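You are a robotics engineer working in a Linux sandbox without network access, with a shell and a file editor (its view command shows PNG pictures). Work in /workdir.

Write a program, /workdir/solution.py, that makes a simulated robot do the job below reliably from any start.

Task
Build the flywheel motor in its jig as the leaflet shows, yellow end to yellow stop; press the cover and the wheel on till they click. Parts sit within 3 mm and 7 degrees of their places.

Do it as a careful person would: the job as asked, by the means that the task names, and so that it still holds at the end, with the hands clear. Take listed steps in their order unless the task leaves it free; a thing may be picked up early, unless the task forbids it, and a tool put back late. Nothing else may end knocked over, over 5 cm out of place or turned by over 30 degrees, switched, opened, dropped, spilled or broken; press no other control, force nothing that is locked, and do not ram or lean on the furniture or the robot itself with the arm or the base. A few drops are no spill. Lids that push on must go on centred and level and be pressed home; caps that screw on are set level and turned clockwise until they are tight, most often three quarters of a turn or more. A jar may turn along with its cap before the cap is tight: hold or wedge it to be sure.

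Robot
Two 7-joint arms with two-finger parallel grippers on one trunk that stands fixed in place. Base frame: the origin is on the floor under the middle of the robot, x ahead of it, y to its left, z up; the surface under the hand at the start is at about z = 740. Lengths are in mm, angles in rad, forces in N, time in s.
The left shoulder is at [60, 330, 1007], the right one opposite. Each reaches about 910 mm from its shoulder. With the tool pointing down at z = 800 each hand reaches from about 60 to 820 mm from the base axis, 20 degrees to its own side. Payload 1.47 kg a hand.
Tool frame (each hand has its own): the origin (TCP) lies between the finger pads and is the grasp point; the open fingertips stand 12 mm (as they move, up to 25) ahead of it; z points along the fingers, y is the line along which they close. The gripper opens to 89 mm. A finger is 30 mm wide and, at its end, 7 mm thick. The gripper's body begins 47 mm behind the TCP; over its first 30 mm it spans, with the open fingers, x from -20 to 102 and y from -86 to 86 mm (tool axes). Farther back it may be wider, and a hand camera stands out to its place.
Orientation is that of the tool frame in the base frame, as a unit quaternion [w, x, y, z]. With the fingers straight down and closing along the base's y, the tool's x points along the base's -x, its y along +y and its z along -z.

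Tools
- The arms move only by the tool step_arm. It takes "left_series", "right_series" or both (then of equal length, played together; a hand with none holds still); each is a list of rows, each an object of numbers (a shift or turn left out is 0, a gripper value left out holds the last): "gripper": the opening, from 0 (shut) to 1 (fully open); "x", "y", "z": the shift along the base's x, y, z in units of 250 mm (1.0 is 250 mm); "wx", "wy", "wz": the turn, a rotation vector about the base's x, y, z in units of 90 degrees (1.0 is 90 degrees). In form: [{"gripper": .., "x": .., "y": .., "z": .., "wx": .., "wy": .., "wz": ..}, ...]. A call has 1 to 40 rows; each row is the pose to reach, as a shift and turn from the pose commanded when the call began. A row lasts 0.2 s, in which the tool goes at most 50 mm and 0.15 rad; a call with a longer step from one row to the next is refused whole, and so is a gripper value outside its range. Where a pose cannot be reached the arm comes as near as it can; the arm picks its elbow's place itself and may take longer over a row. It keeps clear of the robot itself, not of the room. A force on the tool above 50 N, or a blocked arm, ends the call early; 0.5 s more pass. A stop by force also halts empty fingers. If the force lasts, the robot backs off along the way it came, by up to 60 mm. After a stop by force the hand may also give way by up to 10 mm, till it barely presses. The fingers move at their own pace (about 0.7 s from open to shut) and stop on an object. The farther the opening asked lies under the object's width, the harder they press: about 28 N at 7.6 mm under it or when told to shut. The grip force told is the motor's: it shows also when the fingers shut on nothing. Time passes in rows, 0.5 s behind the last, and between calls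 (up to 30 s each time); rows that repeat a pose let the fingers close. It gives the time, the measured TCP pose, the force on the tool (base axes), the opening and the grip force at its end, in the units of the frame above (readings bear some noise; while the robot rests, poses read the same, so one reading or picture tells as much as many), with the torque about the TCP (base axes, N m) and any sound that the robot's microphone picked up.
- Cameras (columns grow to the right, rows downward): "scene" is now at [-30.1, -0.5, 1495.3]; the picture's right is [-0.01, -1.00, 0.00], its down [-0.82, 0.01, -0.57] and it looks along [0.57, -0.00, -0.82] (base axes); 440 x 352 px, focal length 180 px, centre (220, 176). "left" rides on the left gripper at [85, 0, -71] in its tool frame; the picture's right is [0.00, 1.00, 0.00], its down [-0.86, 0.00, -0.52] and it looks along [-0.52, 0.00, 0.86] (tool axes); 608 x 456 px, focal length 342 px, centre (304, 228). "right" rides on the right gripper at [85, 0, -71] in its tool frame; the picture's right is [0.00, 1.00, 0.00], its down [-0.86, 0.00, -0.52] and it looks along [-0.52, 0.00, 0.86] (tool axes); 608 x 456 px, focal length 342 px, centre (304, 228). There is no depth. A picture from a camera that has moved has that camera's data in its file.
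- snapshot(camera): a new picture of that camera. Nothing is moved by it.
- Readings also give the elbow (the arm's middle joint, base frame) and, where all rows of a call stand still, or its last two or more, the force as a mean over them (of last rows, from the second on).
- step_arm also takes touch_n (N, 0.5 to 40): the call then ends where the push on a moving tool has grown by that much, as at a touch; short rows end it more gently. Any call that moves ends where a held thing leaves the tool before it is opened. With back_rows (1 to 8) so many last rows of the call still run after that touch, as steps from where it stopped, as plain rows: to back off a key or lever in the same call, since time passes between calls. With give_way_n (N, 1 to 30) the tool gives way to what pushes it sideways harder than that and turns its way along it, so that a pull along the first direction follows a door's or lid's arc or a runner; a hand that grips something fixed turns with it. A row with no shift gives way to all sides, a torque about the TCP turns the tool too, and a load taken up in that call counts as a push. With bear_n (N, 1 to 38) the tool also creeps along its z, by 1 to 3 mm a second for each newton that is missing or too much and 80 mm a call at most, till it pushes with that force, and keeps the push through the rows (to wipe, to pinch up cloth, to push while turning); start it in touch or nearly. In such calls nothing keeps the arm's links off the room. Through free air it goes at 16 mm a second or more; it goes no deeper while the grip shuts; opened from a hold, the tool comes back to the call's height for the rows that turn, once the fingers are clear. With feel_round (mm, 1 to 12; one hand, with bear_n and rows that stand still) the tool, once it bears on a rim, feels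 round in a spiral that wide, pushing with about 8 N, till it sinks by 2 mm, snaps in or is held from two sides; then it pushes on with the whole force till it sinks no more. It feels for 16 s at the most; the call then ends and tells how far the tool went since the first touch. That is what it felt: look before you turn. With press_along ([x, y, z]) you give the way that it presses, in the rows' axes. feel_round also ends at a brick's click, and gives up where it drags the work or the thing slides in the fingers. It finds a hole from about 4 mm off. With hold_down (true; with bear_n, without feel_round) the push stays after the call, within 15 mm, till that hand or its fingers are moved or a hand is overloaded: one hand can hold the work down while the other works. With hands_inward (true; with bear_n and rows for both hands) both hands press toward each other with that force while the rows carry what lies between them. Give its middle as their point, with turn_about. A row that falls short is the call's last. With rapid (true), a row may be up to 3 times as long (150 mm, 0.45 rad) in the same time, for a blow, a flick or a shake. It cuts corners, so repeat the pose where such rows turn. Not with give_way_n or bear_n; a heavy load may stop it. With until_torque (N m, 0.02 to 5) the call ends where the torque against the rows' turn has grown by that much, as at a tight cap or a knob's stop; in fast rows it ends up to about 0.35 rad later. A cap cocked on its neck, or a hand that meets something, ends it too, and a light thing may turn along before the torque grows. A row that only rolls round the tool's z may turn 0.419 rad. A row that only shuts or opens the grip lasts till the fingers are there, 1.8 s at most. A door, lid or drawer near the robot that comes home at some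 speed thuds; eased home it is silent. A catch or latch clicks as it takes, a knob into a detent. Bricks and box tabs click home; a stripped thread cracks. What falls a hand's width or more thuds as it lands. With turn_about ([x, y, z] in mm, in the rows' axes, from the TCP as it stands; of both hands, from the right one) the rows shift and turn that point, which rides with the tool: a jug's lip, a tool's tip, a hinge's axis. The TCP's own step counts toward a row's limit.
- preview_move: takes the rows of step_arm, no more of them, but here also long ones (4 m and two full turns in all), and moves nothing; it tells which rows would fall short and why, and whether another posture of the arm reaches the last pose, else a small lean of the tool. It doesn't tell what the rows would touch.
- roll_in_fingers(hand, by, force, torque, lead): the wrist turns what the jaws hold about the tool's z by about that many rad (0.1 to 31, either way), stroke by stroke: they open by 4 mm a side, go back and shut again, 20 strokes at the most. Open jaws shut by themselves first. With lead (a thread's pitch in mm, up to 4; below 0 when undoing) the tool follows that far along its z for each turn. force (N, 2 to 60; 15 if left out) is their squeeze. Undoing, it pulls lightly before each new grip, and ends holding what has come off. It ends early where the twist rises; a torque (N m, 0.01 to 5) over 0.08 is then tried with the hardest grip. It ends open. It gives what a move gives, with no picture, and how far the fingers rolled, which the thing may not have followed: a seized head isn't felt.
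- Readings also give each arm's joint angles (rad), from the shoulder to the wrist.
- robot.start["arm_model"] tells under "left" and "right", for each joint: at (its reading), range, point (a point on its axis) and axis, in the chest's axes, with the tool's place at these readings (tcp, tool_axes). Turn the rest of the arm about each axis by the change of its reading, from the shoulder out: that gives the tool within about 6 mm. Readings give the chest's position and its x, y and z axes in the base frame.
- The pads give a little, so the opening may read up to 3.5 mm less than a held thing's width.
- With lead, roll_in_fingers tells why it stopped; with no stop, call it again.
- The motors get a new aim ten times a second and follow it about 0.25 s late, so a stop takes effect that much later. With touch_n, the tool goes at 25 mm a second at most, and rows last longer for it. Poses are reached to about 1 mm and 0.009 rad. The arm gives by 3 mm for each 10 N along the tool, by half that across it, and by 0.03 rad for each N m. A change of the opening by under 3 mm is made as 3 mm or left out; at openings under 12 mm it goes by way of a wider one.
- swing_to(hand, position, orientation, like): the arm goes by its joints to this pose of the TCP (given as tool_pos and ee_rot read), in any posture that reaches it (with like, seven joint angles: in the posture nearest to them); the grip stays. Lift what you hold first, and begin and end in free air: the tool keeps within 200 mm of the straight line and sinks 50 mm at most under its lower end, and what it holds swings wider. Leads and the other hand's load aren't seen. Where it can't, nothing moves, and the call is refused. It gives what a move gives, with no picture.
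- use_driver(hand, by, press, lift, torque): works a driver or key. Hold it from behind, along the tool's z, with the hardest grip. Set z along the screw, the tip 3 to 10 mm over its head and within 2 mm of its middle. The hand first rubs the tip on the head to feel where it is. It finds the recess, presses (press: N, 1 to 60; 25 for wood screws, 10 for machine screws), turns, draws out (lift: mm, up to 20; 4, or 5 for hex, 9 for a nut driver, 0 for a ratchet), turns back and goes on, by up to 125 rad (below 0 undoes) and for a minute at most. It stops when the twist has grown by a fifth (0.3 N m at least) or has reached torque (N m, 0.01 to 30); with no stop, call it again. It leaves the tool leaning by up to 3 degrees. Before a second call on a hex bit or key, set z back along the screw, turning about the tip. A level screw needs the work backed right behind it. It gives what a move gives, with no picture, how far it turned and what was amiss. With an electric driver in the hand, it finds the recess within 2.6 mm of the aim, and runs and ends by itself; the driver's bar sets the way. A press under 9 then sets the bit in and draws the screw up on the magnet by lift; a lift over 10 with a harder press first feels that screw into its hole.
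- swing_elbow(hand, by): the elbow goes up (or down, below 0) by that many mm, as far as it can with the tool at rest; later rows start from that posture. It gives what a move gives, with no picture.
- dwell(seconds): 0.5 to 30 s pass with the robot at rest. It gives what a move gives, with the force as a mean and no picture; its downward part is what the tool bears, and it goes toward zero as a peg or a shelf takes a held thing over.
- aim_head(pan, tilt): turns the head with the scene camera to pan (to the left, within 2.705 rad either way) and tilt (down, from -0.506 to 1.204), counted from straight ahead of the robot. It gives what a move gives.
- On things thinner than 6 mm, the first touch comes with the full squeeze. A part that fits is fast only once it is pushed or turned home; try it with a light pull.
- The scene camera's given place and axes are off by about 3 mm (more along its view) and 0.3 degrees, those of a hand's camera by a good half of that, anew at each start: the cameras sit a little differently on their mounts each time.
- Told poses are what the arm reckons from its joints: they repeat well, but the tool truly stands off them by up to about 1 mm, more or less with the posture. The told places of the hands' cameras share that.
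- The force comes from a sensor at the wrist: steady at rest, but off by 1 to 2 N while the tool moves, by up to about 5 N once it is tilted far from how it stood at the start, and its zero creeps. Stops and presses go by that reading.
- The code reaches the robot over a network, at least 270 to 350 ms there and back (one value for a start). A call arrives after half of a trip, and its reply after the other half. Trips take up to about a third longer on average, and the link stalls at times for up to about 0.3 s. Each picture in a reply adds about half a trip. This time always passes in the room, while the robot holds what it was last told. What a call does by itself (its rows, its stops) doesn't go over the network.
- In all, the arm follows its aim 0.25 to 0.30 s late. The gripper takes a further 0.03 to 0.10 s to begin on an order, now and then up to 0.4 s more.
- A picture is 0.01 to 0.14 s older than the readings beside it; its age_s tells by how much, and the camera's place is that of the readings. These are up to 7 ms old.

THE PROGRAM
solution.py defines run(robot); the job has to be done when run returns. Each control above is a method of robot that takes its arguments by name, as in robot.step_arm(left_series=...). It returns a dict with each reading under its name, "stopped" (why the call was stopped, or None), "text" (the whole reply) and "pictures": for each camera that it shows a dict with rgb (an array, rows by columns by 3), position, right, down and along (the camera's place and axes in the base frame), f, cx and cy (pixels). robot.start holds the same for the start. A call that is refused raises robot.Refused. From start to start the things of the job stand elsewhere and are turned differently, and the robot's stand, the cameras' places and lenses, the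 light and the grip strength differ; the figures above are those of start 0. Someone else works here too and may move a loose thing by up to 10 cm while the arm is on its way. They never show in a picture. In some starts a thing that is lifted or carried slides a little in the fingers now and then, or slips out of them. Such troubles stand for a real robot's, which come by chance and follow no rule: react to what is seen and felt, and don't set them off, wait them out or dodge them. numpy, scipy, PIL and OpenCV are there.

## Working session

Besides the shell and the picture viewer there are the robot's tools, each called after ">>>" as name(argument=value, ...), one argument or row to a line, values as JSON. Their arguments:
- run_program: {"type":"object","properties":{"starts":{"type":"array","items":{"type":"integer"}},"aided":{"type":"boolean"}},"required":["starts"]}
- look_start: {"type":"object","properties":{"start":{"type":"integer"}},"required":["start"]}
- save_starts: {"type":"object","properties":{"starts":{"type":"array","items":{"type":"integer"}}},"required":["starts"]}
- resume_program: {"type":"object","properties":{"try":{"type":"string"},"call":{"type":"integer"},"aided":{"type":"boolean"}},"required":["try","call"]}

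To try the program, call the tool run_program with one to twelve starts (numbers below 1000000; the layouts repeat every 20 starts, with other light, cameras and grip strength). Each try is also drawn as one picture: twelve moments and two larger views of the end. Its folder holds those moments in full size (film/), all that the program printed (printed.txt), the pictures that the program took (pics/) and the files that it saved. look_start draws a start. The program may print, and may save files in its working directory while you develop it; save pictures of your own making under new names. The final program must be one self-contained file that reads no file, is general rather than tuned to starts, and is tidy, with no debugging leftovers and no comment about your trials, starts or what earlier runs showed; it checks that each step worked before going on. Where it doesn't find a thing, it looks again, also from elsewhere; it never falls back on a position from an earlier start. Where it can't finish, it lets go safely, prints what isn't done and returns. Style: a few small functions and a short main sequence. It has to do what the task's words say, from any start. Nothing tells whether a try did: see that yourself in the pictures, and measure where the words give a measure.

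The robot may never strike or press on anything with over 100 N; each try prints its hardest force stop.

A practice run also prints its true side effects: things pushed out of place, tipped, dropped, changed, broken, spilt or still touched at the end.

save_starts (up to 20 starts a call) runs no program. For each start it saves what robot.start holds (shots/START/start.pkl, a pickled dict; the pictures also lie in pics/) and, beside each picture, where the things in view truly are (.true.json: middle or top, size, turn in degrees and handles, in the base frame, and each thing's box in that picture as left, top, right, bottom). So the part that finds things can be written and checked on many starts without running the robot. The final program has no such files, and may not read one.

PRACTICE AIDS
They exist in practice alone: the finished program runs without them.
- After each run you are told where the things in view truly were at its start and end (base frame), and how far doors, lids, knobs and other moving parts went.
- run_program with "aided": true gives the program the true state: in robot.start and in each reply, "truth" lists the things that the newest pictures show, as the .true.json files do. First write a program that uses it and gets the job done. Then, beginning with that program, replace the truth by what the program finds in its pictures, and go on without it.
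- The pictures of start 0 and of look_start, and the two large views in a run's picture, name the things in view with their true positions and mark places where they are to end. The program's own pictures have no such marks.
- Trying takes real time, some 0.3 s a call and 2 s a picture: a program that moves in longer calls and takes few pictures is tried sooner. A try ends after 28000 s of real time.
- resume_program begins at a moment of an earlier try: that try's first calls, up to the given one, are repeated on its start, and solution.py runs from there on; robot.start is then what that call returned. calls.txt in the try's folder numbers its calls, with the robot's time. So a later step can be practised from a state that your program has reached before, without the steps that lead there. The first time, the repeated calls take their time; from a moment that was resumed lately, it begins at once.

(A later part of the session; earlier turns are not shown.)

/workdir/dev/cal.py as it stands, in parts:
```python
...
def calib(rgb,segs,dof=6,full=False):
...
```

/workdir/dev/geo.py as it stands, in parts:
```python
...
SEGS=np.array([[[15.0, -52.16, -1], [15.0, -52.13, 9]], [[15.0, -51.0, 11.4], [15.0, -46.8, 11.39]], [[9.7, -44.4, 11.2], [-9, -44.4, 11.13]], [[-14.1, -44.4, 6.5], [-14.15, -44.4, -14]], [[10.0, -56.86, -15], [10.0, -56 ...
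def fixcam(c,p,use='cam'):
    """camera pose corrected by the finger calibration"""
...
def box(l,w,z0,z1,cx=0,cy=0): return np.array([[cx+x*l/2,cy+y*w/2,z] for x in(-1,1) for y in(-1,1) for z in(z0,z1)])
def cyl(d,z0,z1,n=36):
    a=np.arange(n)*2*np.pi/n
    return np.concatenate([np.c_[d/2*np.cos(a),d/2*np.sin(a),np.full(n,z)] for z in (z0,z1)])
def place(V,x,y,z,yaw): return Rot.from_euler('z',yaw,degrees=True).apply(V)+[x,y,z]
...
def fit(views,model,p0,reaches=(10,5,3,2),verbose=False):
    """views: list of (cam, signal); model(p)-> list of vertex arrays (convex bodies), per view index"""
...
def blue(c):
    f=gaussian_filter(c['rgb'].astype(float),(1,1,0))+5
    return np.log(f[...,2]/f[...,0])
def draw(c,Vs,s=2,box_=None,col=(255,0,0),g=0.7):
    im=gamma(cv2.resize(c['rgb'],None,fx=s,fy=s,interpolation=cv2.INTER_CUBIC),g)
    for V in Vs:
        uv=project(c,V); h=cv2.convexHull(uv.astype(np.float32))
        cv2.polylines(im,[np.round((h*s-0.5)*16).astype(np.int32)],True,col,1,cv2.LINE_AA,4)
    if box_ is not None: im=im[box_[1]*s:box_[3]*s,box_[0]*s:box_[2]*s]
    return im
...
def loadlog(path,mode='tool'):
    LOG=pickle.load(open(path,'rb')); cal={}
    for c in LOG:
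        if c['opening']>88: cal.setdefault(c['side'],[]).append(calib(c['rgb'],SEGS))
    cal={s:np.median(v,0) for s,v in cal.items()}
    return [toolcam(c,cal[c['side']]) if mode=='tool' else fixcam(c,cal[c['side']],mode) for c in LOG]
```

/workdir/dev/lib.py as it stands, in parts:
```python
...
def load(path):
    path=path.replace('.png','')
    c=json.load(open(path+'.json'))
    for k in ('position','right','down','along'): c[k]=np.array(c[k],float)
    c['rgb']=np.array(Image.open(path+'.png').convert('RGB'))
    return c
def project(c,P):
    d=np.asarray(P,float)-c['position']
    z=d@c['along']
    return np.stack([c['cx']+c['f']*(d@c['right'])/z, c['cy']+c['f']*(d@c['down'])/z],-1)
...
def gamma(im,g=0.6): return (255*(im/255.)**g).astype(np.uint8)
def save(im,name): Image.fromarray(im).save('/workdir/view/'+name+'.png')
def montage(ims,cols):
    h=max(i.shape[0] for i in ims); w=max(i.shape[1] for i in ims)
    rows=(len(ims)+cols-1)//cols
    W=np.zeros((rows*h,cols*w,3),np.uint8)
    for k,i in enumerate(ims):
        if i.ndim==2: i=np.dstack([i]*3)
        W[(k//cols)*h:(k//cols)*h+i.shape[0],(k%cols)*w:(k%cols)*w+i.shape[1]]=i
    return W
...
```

View /workdir/view/a.png

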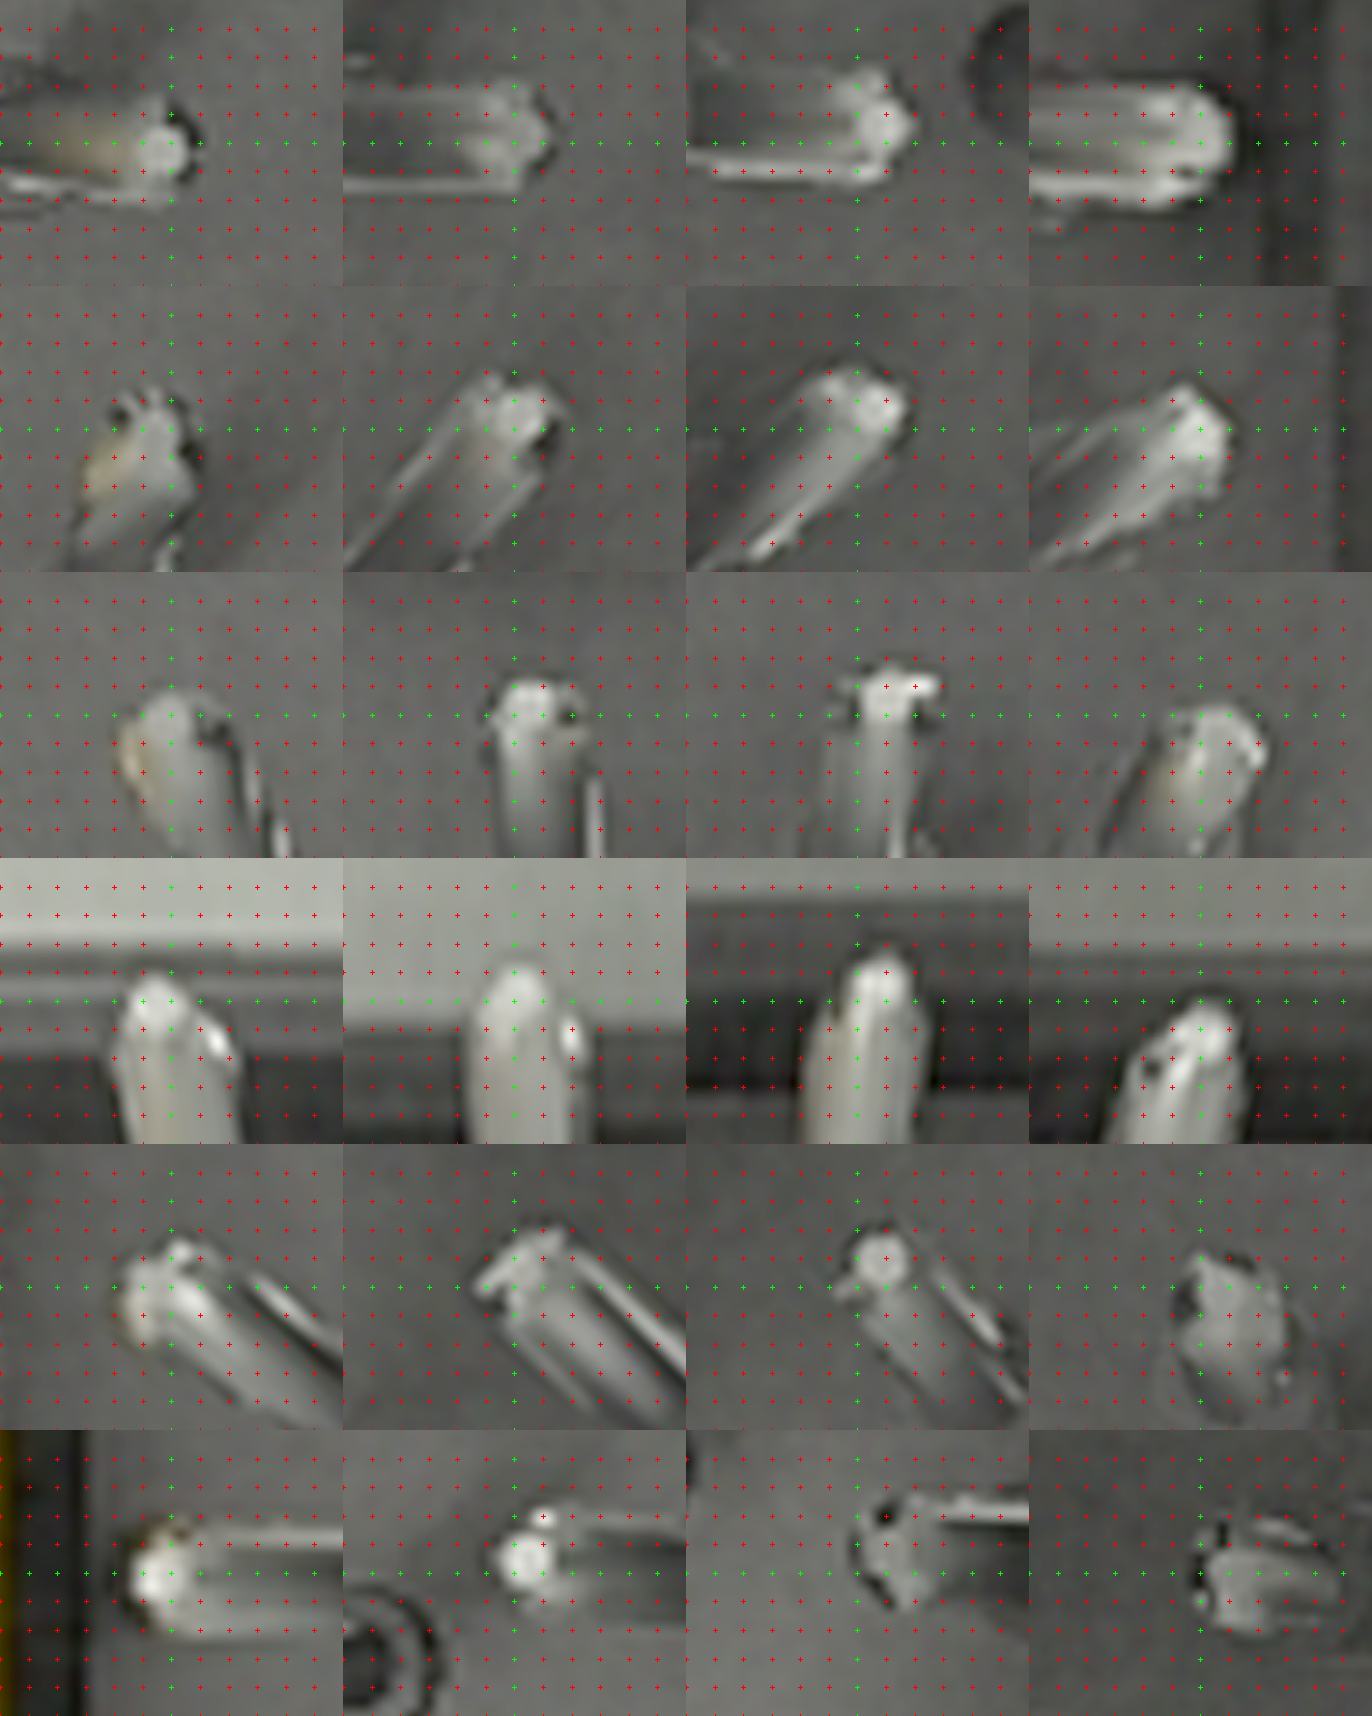

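View /workdir/view/b.png

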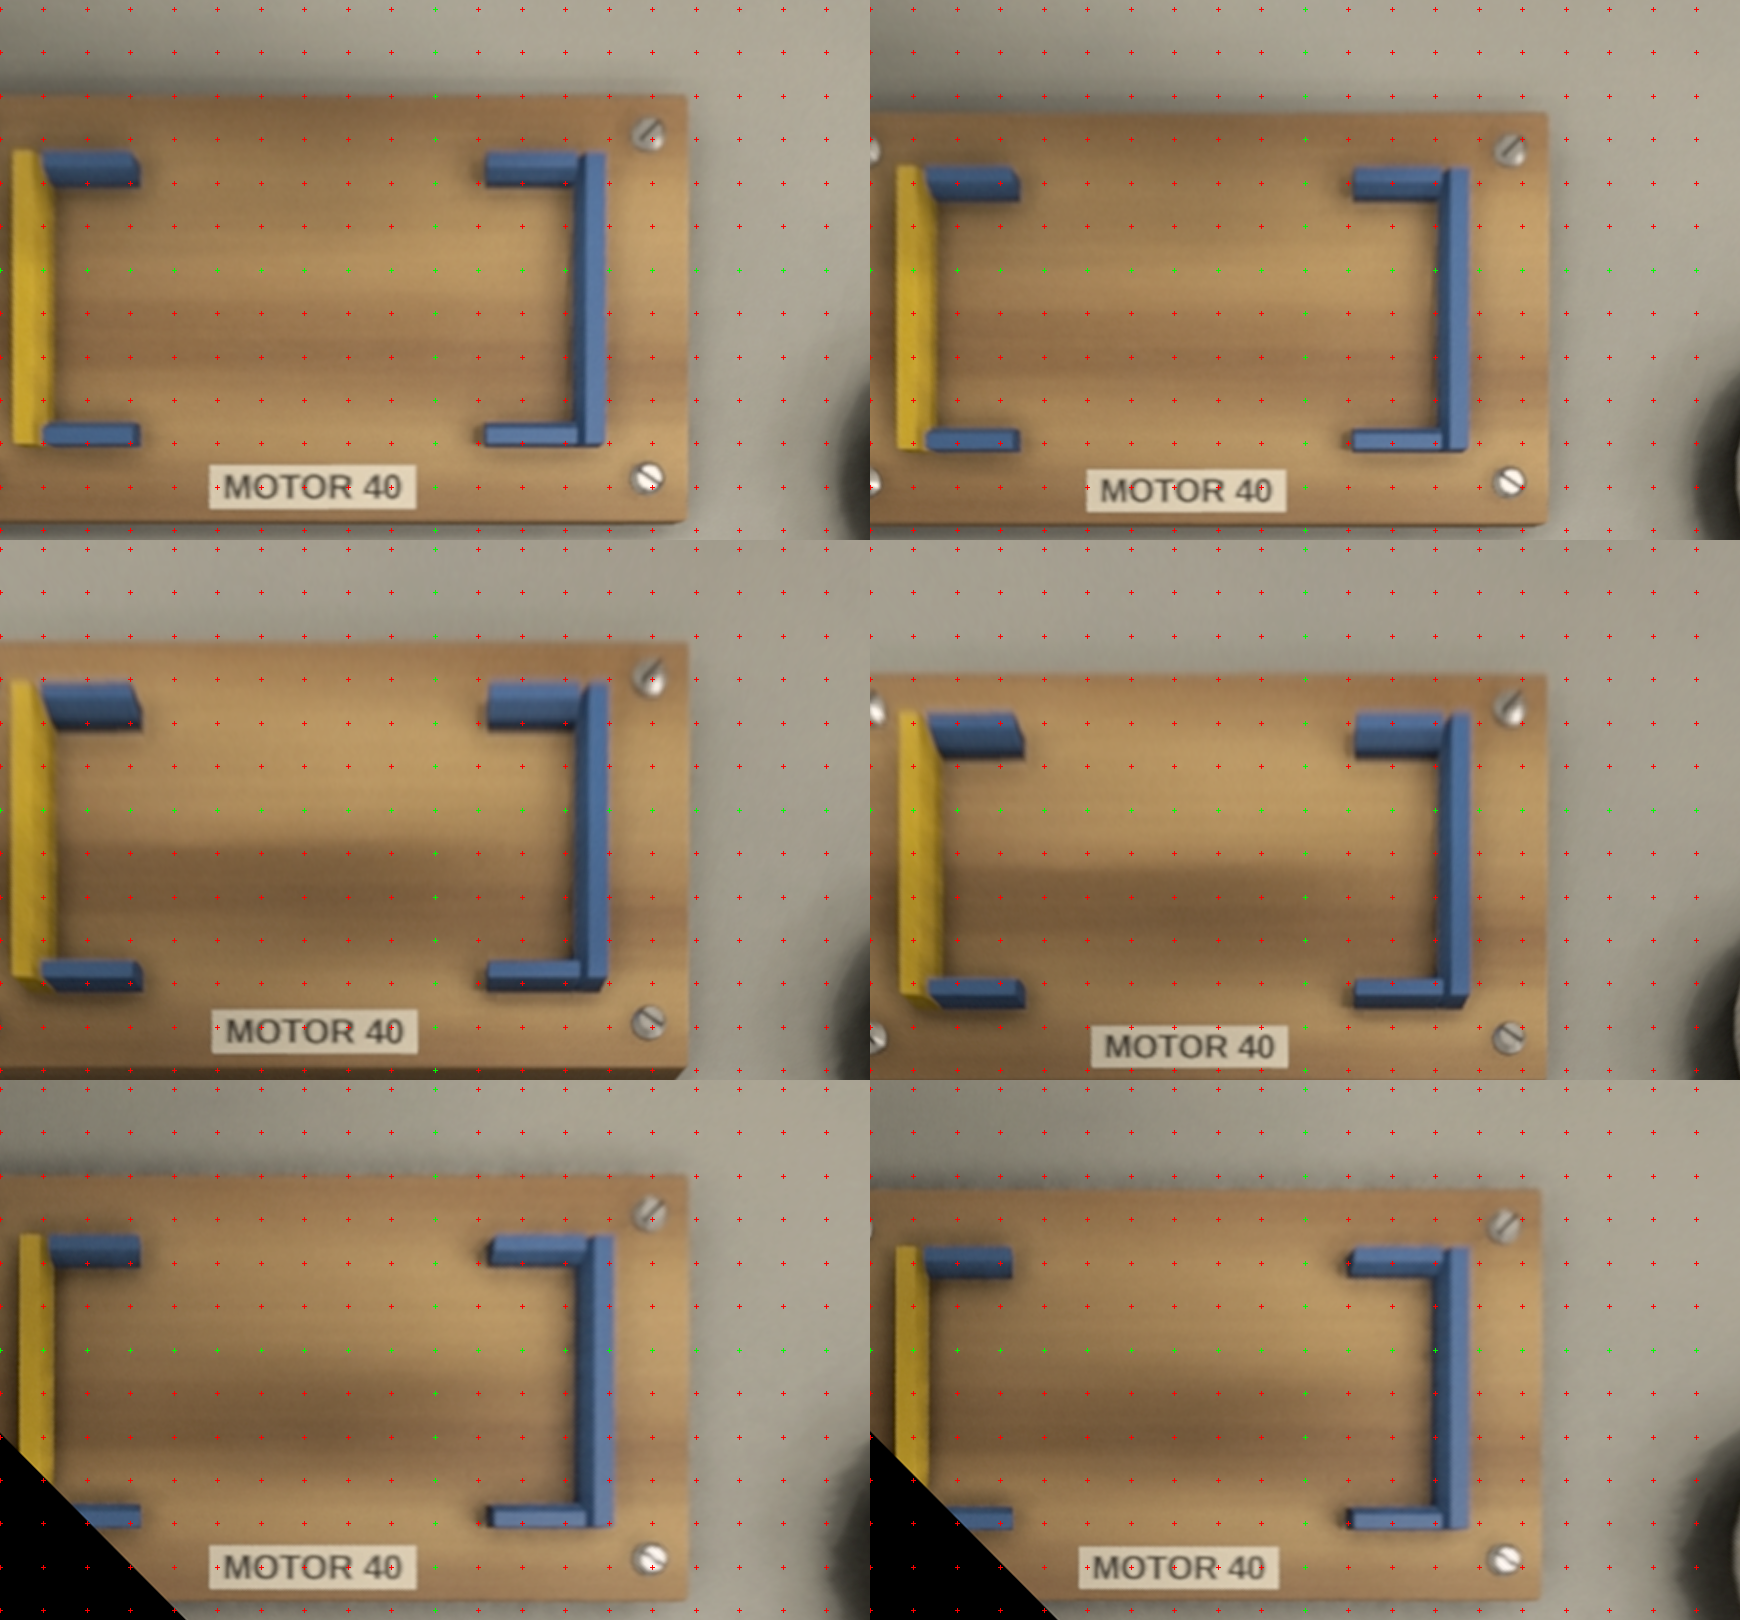

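```bash
cd /workdir/dev; cat > t8.py <<'EOF'
from geo import *
A=loadlog('/workdir/runs/004_start2/log.pkl','tool')
def red(c): return -blue(c)
views=[(c,red(c)) for c in A[23:27]]
p,r,g=fit(views,lambda p,i:[place(box(p[3],p[4],0,p[5]),p[0],p[1],740,p[2])],[500,-90,-90,168,98,12])
print('plate',np.round(p,2),r,g)
J=p
views=[(c,blue(c)) for c in A[23:27]]
def stops(q,i):
    return [place(box(q[0],q[1],12,q[2],sx*q[3]+q[5],sy*q[4]+q[6]),J[0],J[1],740,J[2]) for sx in(-1,1) for sy in (-1,1)]
p,r,g=fit(views,stops,[20,5,18,50,30,0,0],reaches=(4,3,2)); print(np.round(p,2),r,g)
save(montage([draw(c,stops(p,0)+[place(box(J[3],J[4],0,J[5]),J[0],J[1],740,J[2])],2,(100,0,580,300)) for c in A[23:27]],2),'b')
def notgreen(c):
    f=gaussian_filter(c['rgb'].astype(float),(.8,.8,0))+5
    return -np.log(f[...,1]/np.sqrt(f[...,0]*f[...,2]))
P='/workdir/runs/003_start2/pics/'
k=np.median([calib(c['rgb'],SEGS) for c in A[23:]],0)
B=[fixcam(load(P+n+'_right'),k) for n in ('022','025','027','029')]
for b in B: b['position']=b['position']+[-0.1,0.3,0.4]
views=[(c,notgreen(c)) for c in A[27:31]+B]
parts={'fly':(440,-279,37,5),'g1':(461,-335,33,4),'g2':(376,-303,33,4),'drive':(477,-393,33,4),'collar':(393,-355,13,12),'wheel':(413,-411,47,15)}
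ims=[]
for n,(x,y,d,h) in parts.items():
    p,r,g=fit(views,lambda p,i:[place(cyl(p[2],p[3],p[4]),p[0],p[1],744,0)],[x,y,d,0,h],reaches=(5,3,2)); print(n,np.round(p,2),r,g)
    row=[]
    for c in A[27:31]+B:
        u,v=project(c,[x,y,750]).astype(int); R=int(30*341/np.linalg.norm(c['position']-[x,y,750]))
        if R<u<608-R and R<v<456-R: row.append(cv2.resize(gamma(c['rgb'][v-R:v+R,u-R:u+R],0.8),(300,300),interpolation=cv2.INTER_CUBIC))
    row=(row+[np.zeros((300,300,3),np.uint8)]*6)[:6]; ims+=row
save(montage(ims,6),'a')
import json
print({(t['name'],tuple(t['size'])) for i in range(60) for t in json.load(open(f'/workdir/shots/{i}/pics/000_scene.true.json'))['things']})
EOF
python3 t8.py
```

```text
plate [500.17 -89.79 -90.1  175.08  98.74   9.57] 0.28257403657038027 0.7792349726775957
[20.54  5.31 15.5  50.36 30.37  0.36 -0.25] 0.5251617393765036 0.6588921282798834
fly [ 440.2  -279.1    37.07    4.38    5.29] 0.4007334935841247 0.7482517482517482
g1 [ 461.15 -335.22   36.08    2.81    3.74] 0.40056854569393163 0.7791798107255521
g2 [ 376.45 -302.78   36.04    2.85    3.63] 0.6364916386310937 0.525
drive [ 477.23 -392.93   34.55    2.55    2.84] 0.333945267210773 0.7453416149068323
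collar [ 392.96 -354.98   12.75    1.88   11.27] 0.4656331426266508 0.5901639344262295
wheel [ 412.3  -410.11   45.78    4.2    11.8 ] 0.6054442300760643 0.5368098159509203
{('drive gear', (33.0, 33.0, 26.0)), ('leaflet', (420.0, 193.0, 265.0)), ('motor case', (120.0, 54.0, 31.0)), ('cub tray', (190.0, 110.0, 16.0)), ('road wheel', (47.0, 47.0, 15.0)), ('gear tray', (220.0, 190.0, 16.0)), ('double gear', (33.0, 33.0, 13.0)), ('yellow cub', (26.0, 21.0, 36.0)), ('header card', (200.0, 3.0, 110.0)), ('collar', (13.0, 13.0, 12.0)), ('motor cover', (113.0, 47.0, 32.0)), ('flywheel', (37.0, 37.0, 15.0)), ('blue cub', (26.0, 21.0, 36.0))}
```

View /workdir/view/a.png

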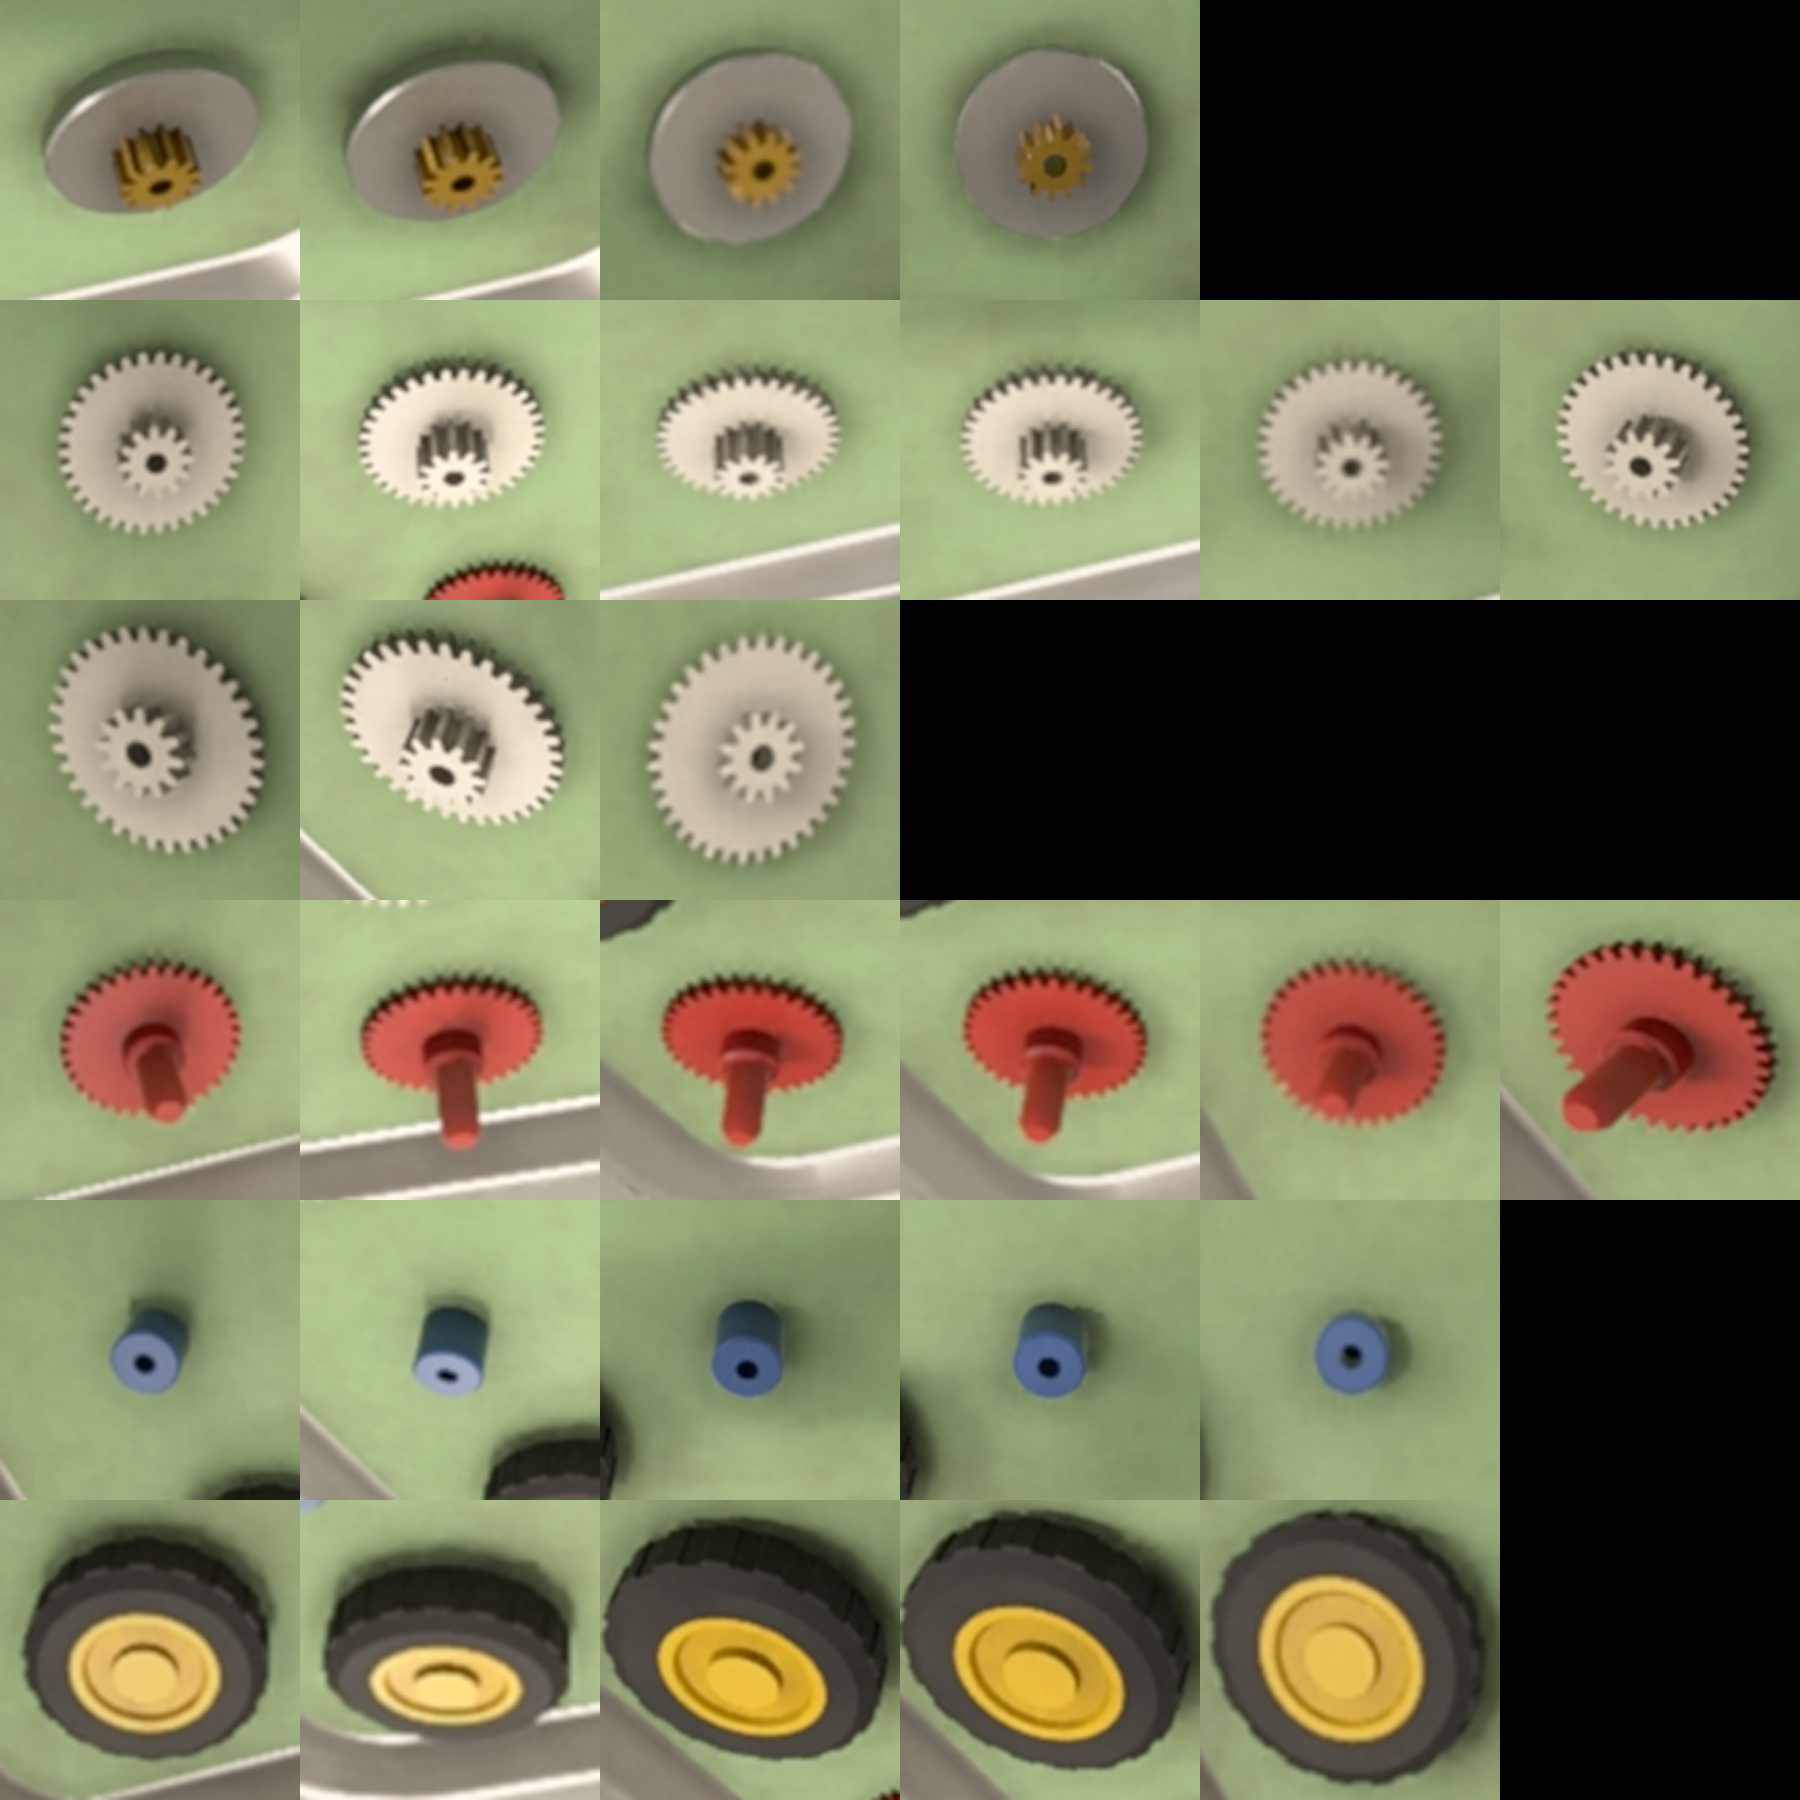

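```bash
cd /workdir; cat > dev/arm.py <<'EOF'
import numpy as np, json, time, pickle
from scipy.spatial.transform import Rotation as Rot

def quat_R(q): return Rot.from_quat([q[1],q[2],q[3],q[0]])
DOWN = quat_R([0,0,1,0])
def pose(yaw=0, pitch=0):
    return Rot.from_euler('z',yaw,degrees=True)*Rot.from_euler('y',-pitch,degrees=True)*DOWN
def tip(op): return 25.3-55+np.sqrt(55**2-(op/2-9)**2)
def rz(v,yaw): return Rot.from_euler('z',yaw,degrees=True).apply(v)
LOG=[]
class Arm:
    def __init__(s, robot, side, turn=0):
        s.robot=robot; s.side=side; s.r=robot.start; s.sync(); s.turn=turn
        s.turn=s.turn+((s.yaw-s.turn+180)%360-180)
    def sync(s): s.aim=s.p; s.aimR=s.R
    @property
    def p(s): return np.array(s.r[s.side+'_tool_pos'])
    @property
    def R(s): return quat_R(s.r[s.side+'_ee_rot'])
    @property
    def yaw(s):
        v=s.R.apply([-1,0,0]); return np.degrees(np.arctan2(v[1],v[0]))
    def show(s,tag=''):
        r=s.r;k=s.side+'_'
        extra=[l for l in r['text'].split('\n') if not l.startswith(('left_','right_','time_s','chest','head pan','left joints','right joints','stopped'))]
        tilt=np.degrees(s.R.apply([0,0,1])[:2])
        print(tag,s.side[0],'t',r['time_s'],'p',s.p,'yaw %.1f'%s.yaw,'tilt',np.round(tilt,1),'F',r[k+'wrist_force'],'T',r[k+'torque'],'op',r[k+'opening'],r[k+'grasp_force'],'q',np.round(r[k+'joint angles'],1),(r['stopped'] or '')[:200],extra)
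    def go(s,p=None,yaw=None,grip=None,step=45,hold=0,pitch=0,tag='',**kw):
        p=s.aim if p is None else np.array(p,float); yaw=s.turn if yaw is None else yaw
        d=p-s.aim
        n=int(max(1,np.ceil(np.linalg.norm(d)/step),np.ceil((abs(yaw-s.turn)+abs(pitch))/8)))
        rows=[]
        for k in range(1,n+1+hold):
            a=min(1,k/n); w=(pose(s.turn+(yaw-s.turn)*a,pitch*a)*s.aimR.inv()).as_rotvec()
            row=dict(zip(('x','y','z','wx','wy','wz'),[float(v) for v in np.r_[d*a/250,w/(np.pi/2)]]))
            if grip is not None: row['gripper']=float(grip/89)
            rows.append(row)
        s.r=s.robot.step_arm(**{s.side+'_series':rows},**kw)
        s.aim=p; s.aimR=pose(yaw,pitch); s.turn=yaw
        if s.r['stopped'] or 'bear_n' in kw: s.sync()
        s.show(tag+str(np.round(p,1)))
        return s.r
    def exact(s,p,yaw=None,**kw):
        s.go(p,yaw,**kw)
        for i in range(2):
            e=np.array(p)-s.p
            if np.abs(e).max()<0.3: break
            s.go(s.aim+e,tag=' fix')
    def down(s,dz,**kw): return s.go(s.aim-[0,0,dz],**kw)
    def grip(s,mm): s.go(grip=mm,tag='grip %s'%mm)
    def dwell(s,t=0.5): s.r=s.robot.dwell(seconds=t); s.show('dwell')
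    def snap(s,tag):
        r=s.robot.snapshot(camera=s.side)
        c=dict(r['pictures'][s.side]); c['tool']=s.p; c['q']=s.r[s.side+'_ee_rot']; c['opening']=s.r[s.side+'_opening']; c['side']=s.side; c['tag']=tag
        LOG.append(c); dump()
        return c
def dump(): pickle.dump(LOG,open('log.pkl','wb'))
EOF
cat dev/arm.py > solution.py; cat >> solution.py <<'EOF'

def run(robot):
    L=Arm(robot,'left'); R=Arm(robot,'right')
    R.snap('open'); L.snap('open')
    L.go([579.3,129,900],206)
    L.exact([579.3,129,810],206,grip=70)
    L.dwell()
    L.exact([579.3,129,740+1.5+tip(54)],step=20)
    L.snap('around case')
    L.grip(0)
    L.snap('case gripped')
    L.go(L.aim+[0,0,50],step=20)
    L.snap('case lifted')
    L.go([500.2,-89.8,815],89.9,step=35)
    L.exact([500.2,-89.8,760+1.5+tip(54)])
    L.snap('case over jig')
    L.down(16,step=1.5,touch_n=5)
    L.dwell()
    L.snap('case down')
    L.grip(66)
    L.go(L.aim+[0,0,70],step=20,grip=66)
    L.go([500.2,-70,850],grip=89)
    L.snap('case in jig')
    L.go([450,200,900])
    R.go([500,-110,860],-90)
    R.snap('case in jig')
    R.go([500,-80,830],-90)
    R.snap('case in jig')
    R.go([440.2,-279.1,830],-90,grip=30)
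    R.exact([440.2,-279.1,744+6.5+tip(12)],step=20)
    R.snap('around fly')
    R.grip(0)
    R.snap('fly gripped')
    R.go(R.aim+[0,0,50],step=20)
    R.snap('fly lifted')
    R.exact([500.2,-89.8+33.8,R.aim[2]])
    R.snap('fly over pin')
EOF
```

```text
(no output)
```

>>> run_program(
  starts=[2],
  aided=true,
)

```text
start 2: the program ran to its end; ended at 65 s after 44 calls; force stops 0; side effects: motor flywheel is still touched; picture: runs/007_start2/film.png
truly, at the start (base frame, mm): motor case middle [579.0, 129.0, 755.0], turned 26.0 degrees; flywheel middle [440.0, -279.0, 751.0], turned -71.0 degrees; double gear middle [461.0, -335.0, 750.0], turned -31.0 degrees; double gear middle [376.0, -303.0, 750.0], turned 9.0 degrees; drive gear middle [477.0, -393.0, 757.0], turned 49.0 degrees; collar middle [393.0, -355.0, 750.0], turned -71.0 degrees; motor cover middle [400.0, 77.0, 756.0], turned -21.0 degrees; road wheel middle [413.0, -411.0, 751.0], turned -71.0 degrees; gear tray middle [428.0, -346.0, 748.0], turned -71.0 degrees; leaflet middle [761.0, -206.0, 873.0], turned -104.0 degrees
truly, at the end (base frame, mm): motor case middle [500.0, -90.0, 765.0], turned -90.0 degrees; flywheel middle [500.0, -56.0, 801.0], turned -71.0 degrees; double gear middle [376.0, -303.0, 750.0], turned 9.0 degrees; motor cover middle [400.0, 77.0, 756.0], turned -21.0 degrees; leaflet middle [761.0, -206.0, 873.0], turned -104.0 degrees; gear tray middle [428.0, -346.0, 748.0], turned -71.0 degrees
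6 -0.2  0.8 -0.7]  []
[500.5 -90.3 847.2] l t 37.3 p [500.2 -90.2 846.5] yaw 90.1 tilt [-0.1 -0.1] F [0.0, -0.3, 0.1] T [0.05, 0.01, 0.0] op 66.0 0.2 q [ 0.5  0.6  0.3  1.6 -0.2  1.  -0.7]  []
[500.2 -70.  850. ] l t 38.9 p [500.2 -70.4 849.6] yaw 89.6 tilt [-0.  -0.2] F [-0.2, -0.4, 0.0] T [0.06, -0.01, 0.0] op 88.7 0.1 q [ 0.5  0.6  0.3  1.6 -0.2  1.  -0.7]  []
[450. 200. 900.] l t 41.8 p [449.4 200.1 899.9] yaw 89.5 tilt [ 0.1 -0.2] F [0.5, -0.3, -0.1] T [0.06, 0.09, 0.0] op 88.7 0.0 q [ 0.1 -0.1  0.2  2.4  0.   0.9 -1.3]  []
[ 500. -110.  860.] r t 45.2 p [ 499.6 -109.3  859.9] yaw -90.2 tilt [-0.  -0.2] F [0.1, 0.2, 0.7] T [0.01, 0.02, 0.0] op 88.7 0.0 q [ 1.2  0.3 -0.8  2.1  0.3  0.8 -1.3]  []
[500. -80. 830.] r t 47.7 p [499.6 -80.  830. ] yaw -90.0 tilt [0.  0.2] F [0.1, -0.1, -0.1] T [0.01, 0.01, 0.0] op 88.7 0.1 q [ 1.2  0.4 -0.7  2.1  0.4  0.8 -1.3]  []
[ 440.2 -279.1  830. ] r t 50.9 p [ 440.4 -277.9  830.1] yaw -90.1 tilt [ 0.1 -0.1] F [0.3, -0.5, 0.1] T [0.08, 0.05, 0.01] op 29.6 0.0 q [ 1.1 -0.1 -0.9  2.5 -0.1  0.7 -1.4]  []
[ 440.2 -279.1  775.7] r t 53.2 p [ 439.7 -279.   775.4] yaw -90.1 tilt [-0.1 -0.1] F [0.1, -0.4, 0.1] T [0.07, 0.01, 0.0] op 29.6 0.0 q [ 1.1  0.2 -0.9  2.6  0.3  0.5 -1.7]  []
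 fix[ 440.7 -279.2  776. ] r t 54.4 p [ 441.1 -278.5  775.8] yaw -90.0 tilt [ 0.1 -0.1] F [0.0, -0.6, 0.2] T [0.09, 0.0, 0.01] op 29.6 0.0 q [ 1.1  0.2 -0.9  2.6  0.3  0.5 -1.7]  []
 fix[ 439.8 -279.8  776. ] r t 55.5 p [ 439.7 -279.9  775.8] yaw -90.1 tilt [-0.1 -0.1] F [0.2, -0.3, 0.4] T [0.06, 0.03, 0.0] op 29.6 0.0 q [ 1.1  0.2 -0.9  2.6  0.3  0.5 -1.7]  []
grip 0[ 439.8 -279.8  776. ] r t 57.5 p [ 439.9 -279.9  775.8] yaw -90.1 tilt [-0.1 -0.1] F [0.2, -0.3, 0.4] T [0.05, 0.04, 0.01] op 10.5 27.8 q [ 1.1  0.2 -0.9  2.6  0.3  0.5 -1.7]  []
[ 439.8 -279.8  826. ] r t 59.6 p [ 439.6 -279.7  826.4] yaw -90.0 tilt [ 0.1 -0.1] F [0.2, -0.6, -0.4] T [0.09, 0.04, -0.01] op 10.5 28.0 q [ 1.2 -0.1 -1.   2.5 -0.1  0.6 -1.3]  []
[500.2 -56.  826. ] r t 62.3 p [499.6 -55.8 825.7] yaw -90.1 tilt [-0.1 -0.1] F [0.1, -0.7, -0.3] T [0.11, 0.0, -0.01] op 10.5 27.8 q [ 1.3  0.5 -0.8  2.   0.4  0.8 -1.3]  []
 fix[500.8 -56.2 826.2] r t 63.4 p [501.1 -55.8 826.6] yaw -90.1 tilt [-0.1 -0.1] F [0.2, -0.4, -0.4] T [0.04, 0.03, -0.01] op 10.5 28.1 q [ 1.3  0.5 -0.8  2.   0.4  0.8 -1.3]  []
 fix[499.9 -56.4 825.6] r t 64.5 p [499.8 -56.5 825.3] yaw -90.1 tilt [ 0.1 -0.1] F [0.1, -0.2, -0.4] T [0.03, 0.02, 0.01] op 10.5 27.9 q [ 1.3  0.5 -0.8  2.   0.4  0.8 -1.3]  []
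```

```bash
cd /workdir; head -28 runs/007_start2/printed.txt | cut -c1-330; cd dev; cat > show.py <<'EOF'
import sys
from lib import *
LOG=pickle.load(open(sys.argv[1]+'/log.pkl','rb'))
idx=[int(a) for a in sys.argv[2:]] or range(len(LOG))
ims=[]
for i in idx:
    c=LOG[i]; im=gamma(c['rgb'],0.7).copy(); cv2.putText(im,f"{i} {c['side']} {c['tag']}",(5,20),0,0.6,(255,0,0),2); ims.append(im)
save(montage(ims,3),'a')
EOF
python3 show.py ../runs/007_start2 2 3 4 5 6 7 8 9 10 11 12 13
```

```text
[579.3 129.  900. ] l t 7.1 p [579.6 128.8 900. ] yaw -153.8 tilt [0.1 0.1] F [0.0, -0.3, 0.1] T [0.05, 0.02, -0.01] op 88.7 0.1 q [ 0.5  0.4 -0.2  1.8  0.1  1.   0.8]  []
[579.3 129.  810. ] l t 8.6 p [579.4 129.5 810.4] yaw -153.9 tilt [-0.   0.1] F [0.2, -0.1, -0.1] T [0.02, 0.04, 0.01] op 70.0 0.1 q [ 0.5  0.5 -0.2  1.9  0.1  0.8  0.7]  []
 fix[579.2 128.5 809.6] l t 9.7 p [579.5 129.1 809.7] yaw -153.9 tilt [0.1 0.1] F [0.1, -0.1, 0.1] T [0.01, 0.02, 0.01] op 70.0 0.1 q [ 0.5  0.5 -0.2  1.9  0.1  0.8  0.7]  []
dwell l t 11.1 p [579.5 129.1 809.8] yaw -153.9 tilt [0.1 0.1] F [0.0, -0.1, 0.1] T [0.02, 0.01, 0.0] op 70.0 0.0 q [ 0.5  0.5 -0.2  1.9  0.1  0.8  0.7]  []
[579.3 129.  763.8] l t 12.5 p [579.7 128.8 764.1] yaw -153.9 tilt [-0.   0.1] F [0.1, -0.3, 0.1] T [0.05, 0.01, 0.0] op 70.0 0.1 q [ 0.5  0.6 -0.2  1.9  0.1  0.7  0.7]  []
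 fix[578.9 129.2 763.4] l t 13.7 p [579.7 128.9 764.3] yaw -153.9 tilt [0.1 0.1] F [0.0, -0.3, 0.1] T [0.05, 0.01, 0.0] op 70.0 0.0 q [ 0.5  0.6 -0.2  1.9  0.1  0.7  0.7]  []
 fix[578.5 129.3 762.9] l t 14.8 p [578.5 129.  763. ] yaw -153.9 tilt [0.1 0.1] F [0.1, -0.2, 0.1] T [0.04, 0.02, 0.0] op 70.0 0.0 q [ 0.5  0.6 -0.2  1.9  0.1  0.7  0.7]  []
grip 0[578.5 129.3 762.9] l t 17.5 p [578.6 129.  763.3] yaw -154.0 tilt [0.1 0. ] F [0.2, -0.1, 0.2] T [0.02, 0.05, 0.0] op 54.1 27.9 q [ 0.5  0.6 -0.2  1.9  0.1  0.7  0.7]  []
[578.5 129.3 812.9] l t 19.5 p [579.  129.4 813.4] yaw -153.9 tilt [0.1 0.1] F [0.2, -0.1, -0.6] T [0.02, 0.05, 0.0] op 54.1 28.2 q [ 0.5  0.5 -0.2  1.9  0.1  0.8  0.8]  []
[500.2 -89.8 815. ] l t 23.9 p [500.9 -89.6 815.5] yaw 90.0 tilt [0. 0.] F [0.0, 0.1, -0.2] T [-0.01, 0.01, 0.0] op 54.1 28.1 q [ 0.5  0.6  0.3  1.6 -0.2  0.9 -0.7]  []
[500.2 -89.8 783.8] l t 25.8 p [501.2 -90.2 785. ] yaw 90.1 tilt [0. 0.] F [0.1, -0.4, -0.3] T [0.07, 0.02, 0.01] op 54.1 27.6 q [ 0.5  0.7  0.3  1.6 -0.2  0.9 -0.7]  []
 fix[499.2 -89.4 782.5] l t 27.6 p [499.1 -88.7 782.5] yaw 90.1 tilt [0. 0.] F [0.0, -0.2, -0.1] T [0.04, 0.01, 0.0] op 54.1 27.9 q [ 0.5  0.7  0.3  1.6 -0.2  0.8 -0.7]  []
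 fix[500.3 -90.5 783.8] l t 28.8 p [500.4 -90.4 784.1] yaw 90.1 tilt [0. 0.] F [0.1, -0.1, -0.2] T [0.03, 0.02, 0.0] op 54.1 27.5 q [ 0.5  0.7  0.3  1.6 -0.2  0.9 -0.7]  []
[500.3 -90.5 767.8] l t 31.9 p [500.5 -90.3 777.2] yaw 90.0 tilt [-0.1 -0.1] F [-0.5, 0.6, 0.2] T [0.03, 0.05, -0.05] op 54.1 27.9 q [ 0.5  0.7  0.3  1.6 -0.2  0.8 -0.7] stopped in row 8 (left hand): the force on the tool changed by as much as was asked; the commanded pose now lies on the row's line, as far along as the tool got
dwell l t 33.3 p [500.6 -90.5 777.4] yaw 90.0 tilt [-0.1 -0.1] F [-0.5, 0.6, 0.3] T [0.02, 0.05, -0.05] op 54.1 27.7 q [ 0.5  0.7  0.3  1.6 -0.2  0.8 -0.7]  []
grip 66[500.5 -90.3 777.2] l t 35.5 p [500.7 -90.5 777.5] yaw 90.1 tilt [-0.1 -0.1] F [0.1, -0.3, 0.0] T [0.05, 0.03, 0.01] op 66.0 0.0 q [ 0.5  0.7  0.3  1.6 -0.2  0.8 -0.7]  []
[500.5 -90.3 847.2] l t 37.3 p [500.2 -90.2 846.5] yaw 90.1 tilt [-0.1 -0.1] F [0.0, -0.3, 0.1] T [0.05, 0.01, 0.0] op 66.0 0.2 q [ 0.5  0.6  0.3  1.6 -0.2  1.  -0.7]  []
[500.2 -70.  850. ] l t 38.9 p [500.2 -70.4 849.6] yaw 89.6 tilt [-0.  -0.2] F [-0.2, -0.4, 0.0] T [0.06, -0.01, 0.0] op 88.7 0.1 q [ 0.5  0.6  0.3  1.6 -0.2  1.  -0.7]  []
[450. 200. 900.] l t 41.8 p [449.4 200.1 899.9] yaw 89.5 tilt [ 0.1 -0.2] F [0.5, -0.3, -0.1] T [0.06, 0.09, 0.0] op 88.7 0.0 q [ 0.1 -0.1  0.2  2.4  0.   0.9 -1.3]  []
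[ 500. -110.  860.] r t 45.2 p [ 499.6 -109.3  859.9] yaw -90.2 tilt [-0.  -0.2] F [0.1, 0.2, 0.7] T [0.01, 0.02, 0.0] op 88.7 0.0 q [ 1.2  0.3 -0.8  2.1  0.3  0.8 -1.3]  []
[500. -80. 830.] r t 47.7 p [499.6 -80.  830. ] yaw -90.0 tilt [0.  0.2] F [0.1, -0.1, -0.1] T [0.01, 0.01, 0.0] op 88.7 0.1 q [ 1.2  0.4 -0.7  2.1  0.4  0.8 -1.3]  []
[ 440.2 -279.1  830. ] r t 50.9 p [ 440.4 -277.9  830.1] yaw -90.1 tilt [ 0.1 -0.1] F [0.3, -0.5, 0.1] T [0.08, 0.05, 0.01] op 29.6 0.0 q [ 1.1 -0.1 -0.9  2.5 -0.1  0.7 -1.4]  []
[ 440.2 -279.1  775.7] r t 53.2 p [ 439.7 -279.   775.4] yaw -90.1 tilt [-0.1 -0.1] F [0.1, -0.4, 0.1] T [0.07, 0.01, 0.0] op 29.6 0.0 q [ 1.1  0.2 -0.9  2.6  0.3  0.5 -1.7]  []
 fix[ 440.7 -279.2  776. ] r t 54.4 p [ 441.1 -278.5  775.8] yaw -90.0 tilt [ 0.1 -0.1] F [0.0, -0.6, 0.2] T [0.09, 0.0, 0.01] op 29.6 0.0 q [ 1.1  0.2 -0.9  2.6  0.3  0.5 -1.7]  []
 fix[ 439.8 -279.8  776. ] r t 55.5 p [ 439.7 -279.9  775.8] yaw -90.1 tilt [-0.1 -0.1] F [0.2, -0.3, 0.4] T [0.06, 0.03, 0.0] op 29.6 0.0 q [ 1.1  0.2 -0.9  2.6  0.3  0.5 -1.7]  []
grip 0[ 439.8 -279.8  776. ] r t 57.5 p [ 439.9 -279.9  775.8] yaw -90.1 tilt [-0.1 -0.1] F [0.2, -0.3, 0.4] T [0.05, 0.04, 0.01] op 10.5 27.8 q [ 1.1  0.2 -0.9  2.6  0.3  0.5 -1.7]  []
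[ 439.8 -279.8  826. ] r t 59.6 p [ 439.6 -279.7  826.4] yaw -90.0 tilt [ 0.1 -0.1] F [0.2, -0.6, -0.4] T [0.09, 0.04, -0.01] op 10.5 28.0 q [ 1.2 -0.1 -1.   2.5 -0.1  0.6 -1.3]  []
[500.2 -56.  826. ] r t 62.3 p [499.6 -55.8 825.7] yaw -90.1 tilt [-0.1 -0.1] F [0.1, -0.7, -0.3] T [0.11, 0.0, -0.01] op 10.5 27.8 q [ 1.3  0.5 -0.8  2.   0.4  0.8 -1.3]  []
```

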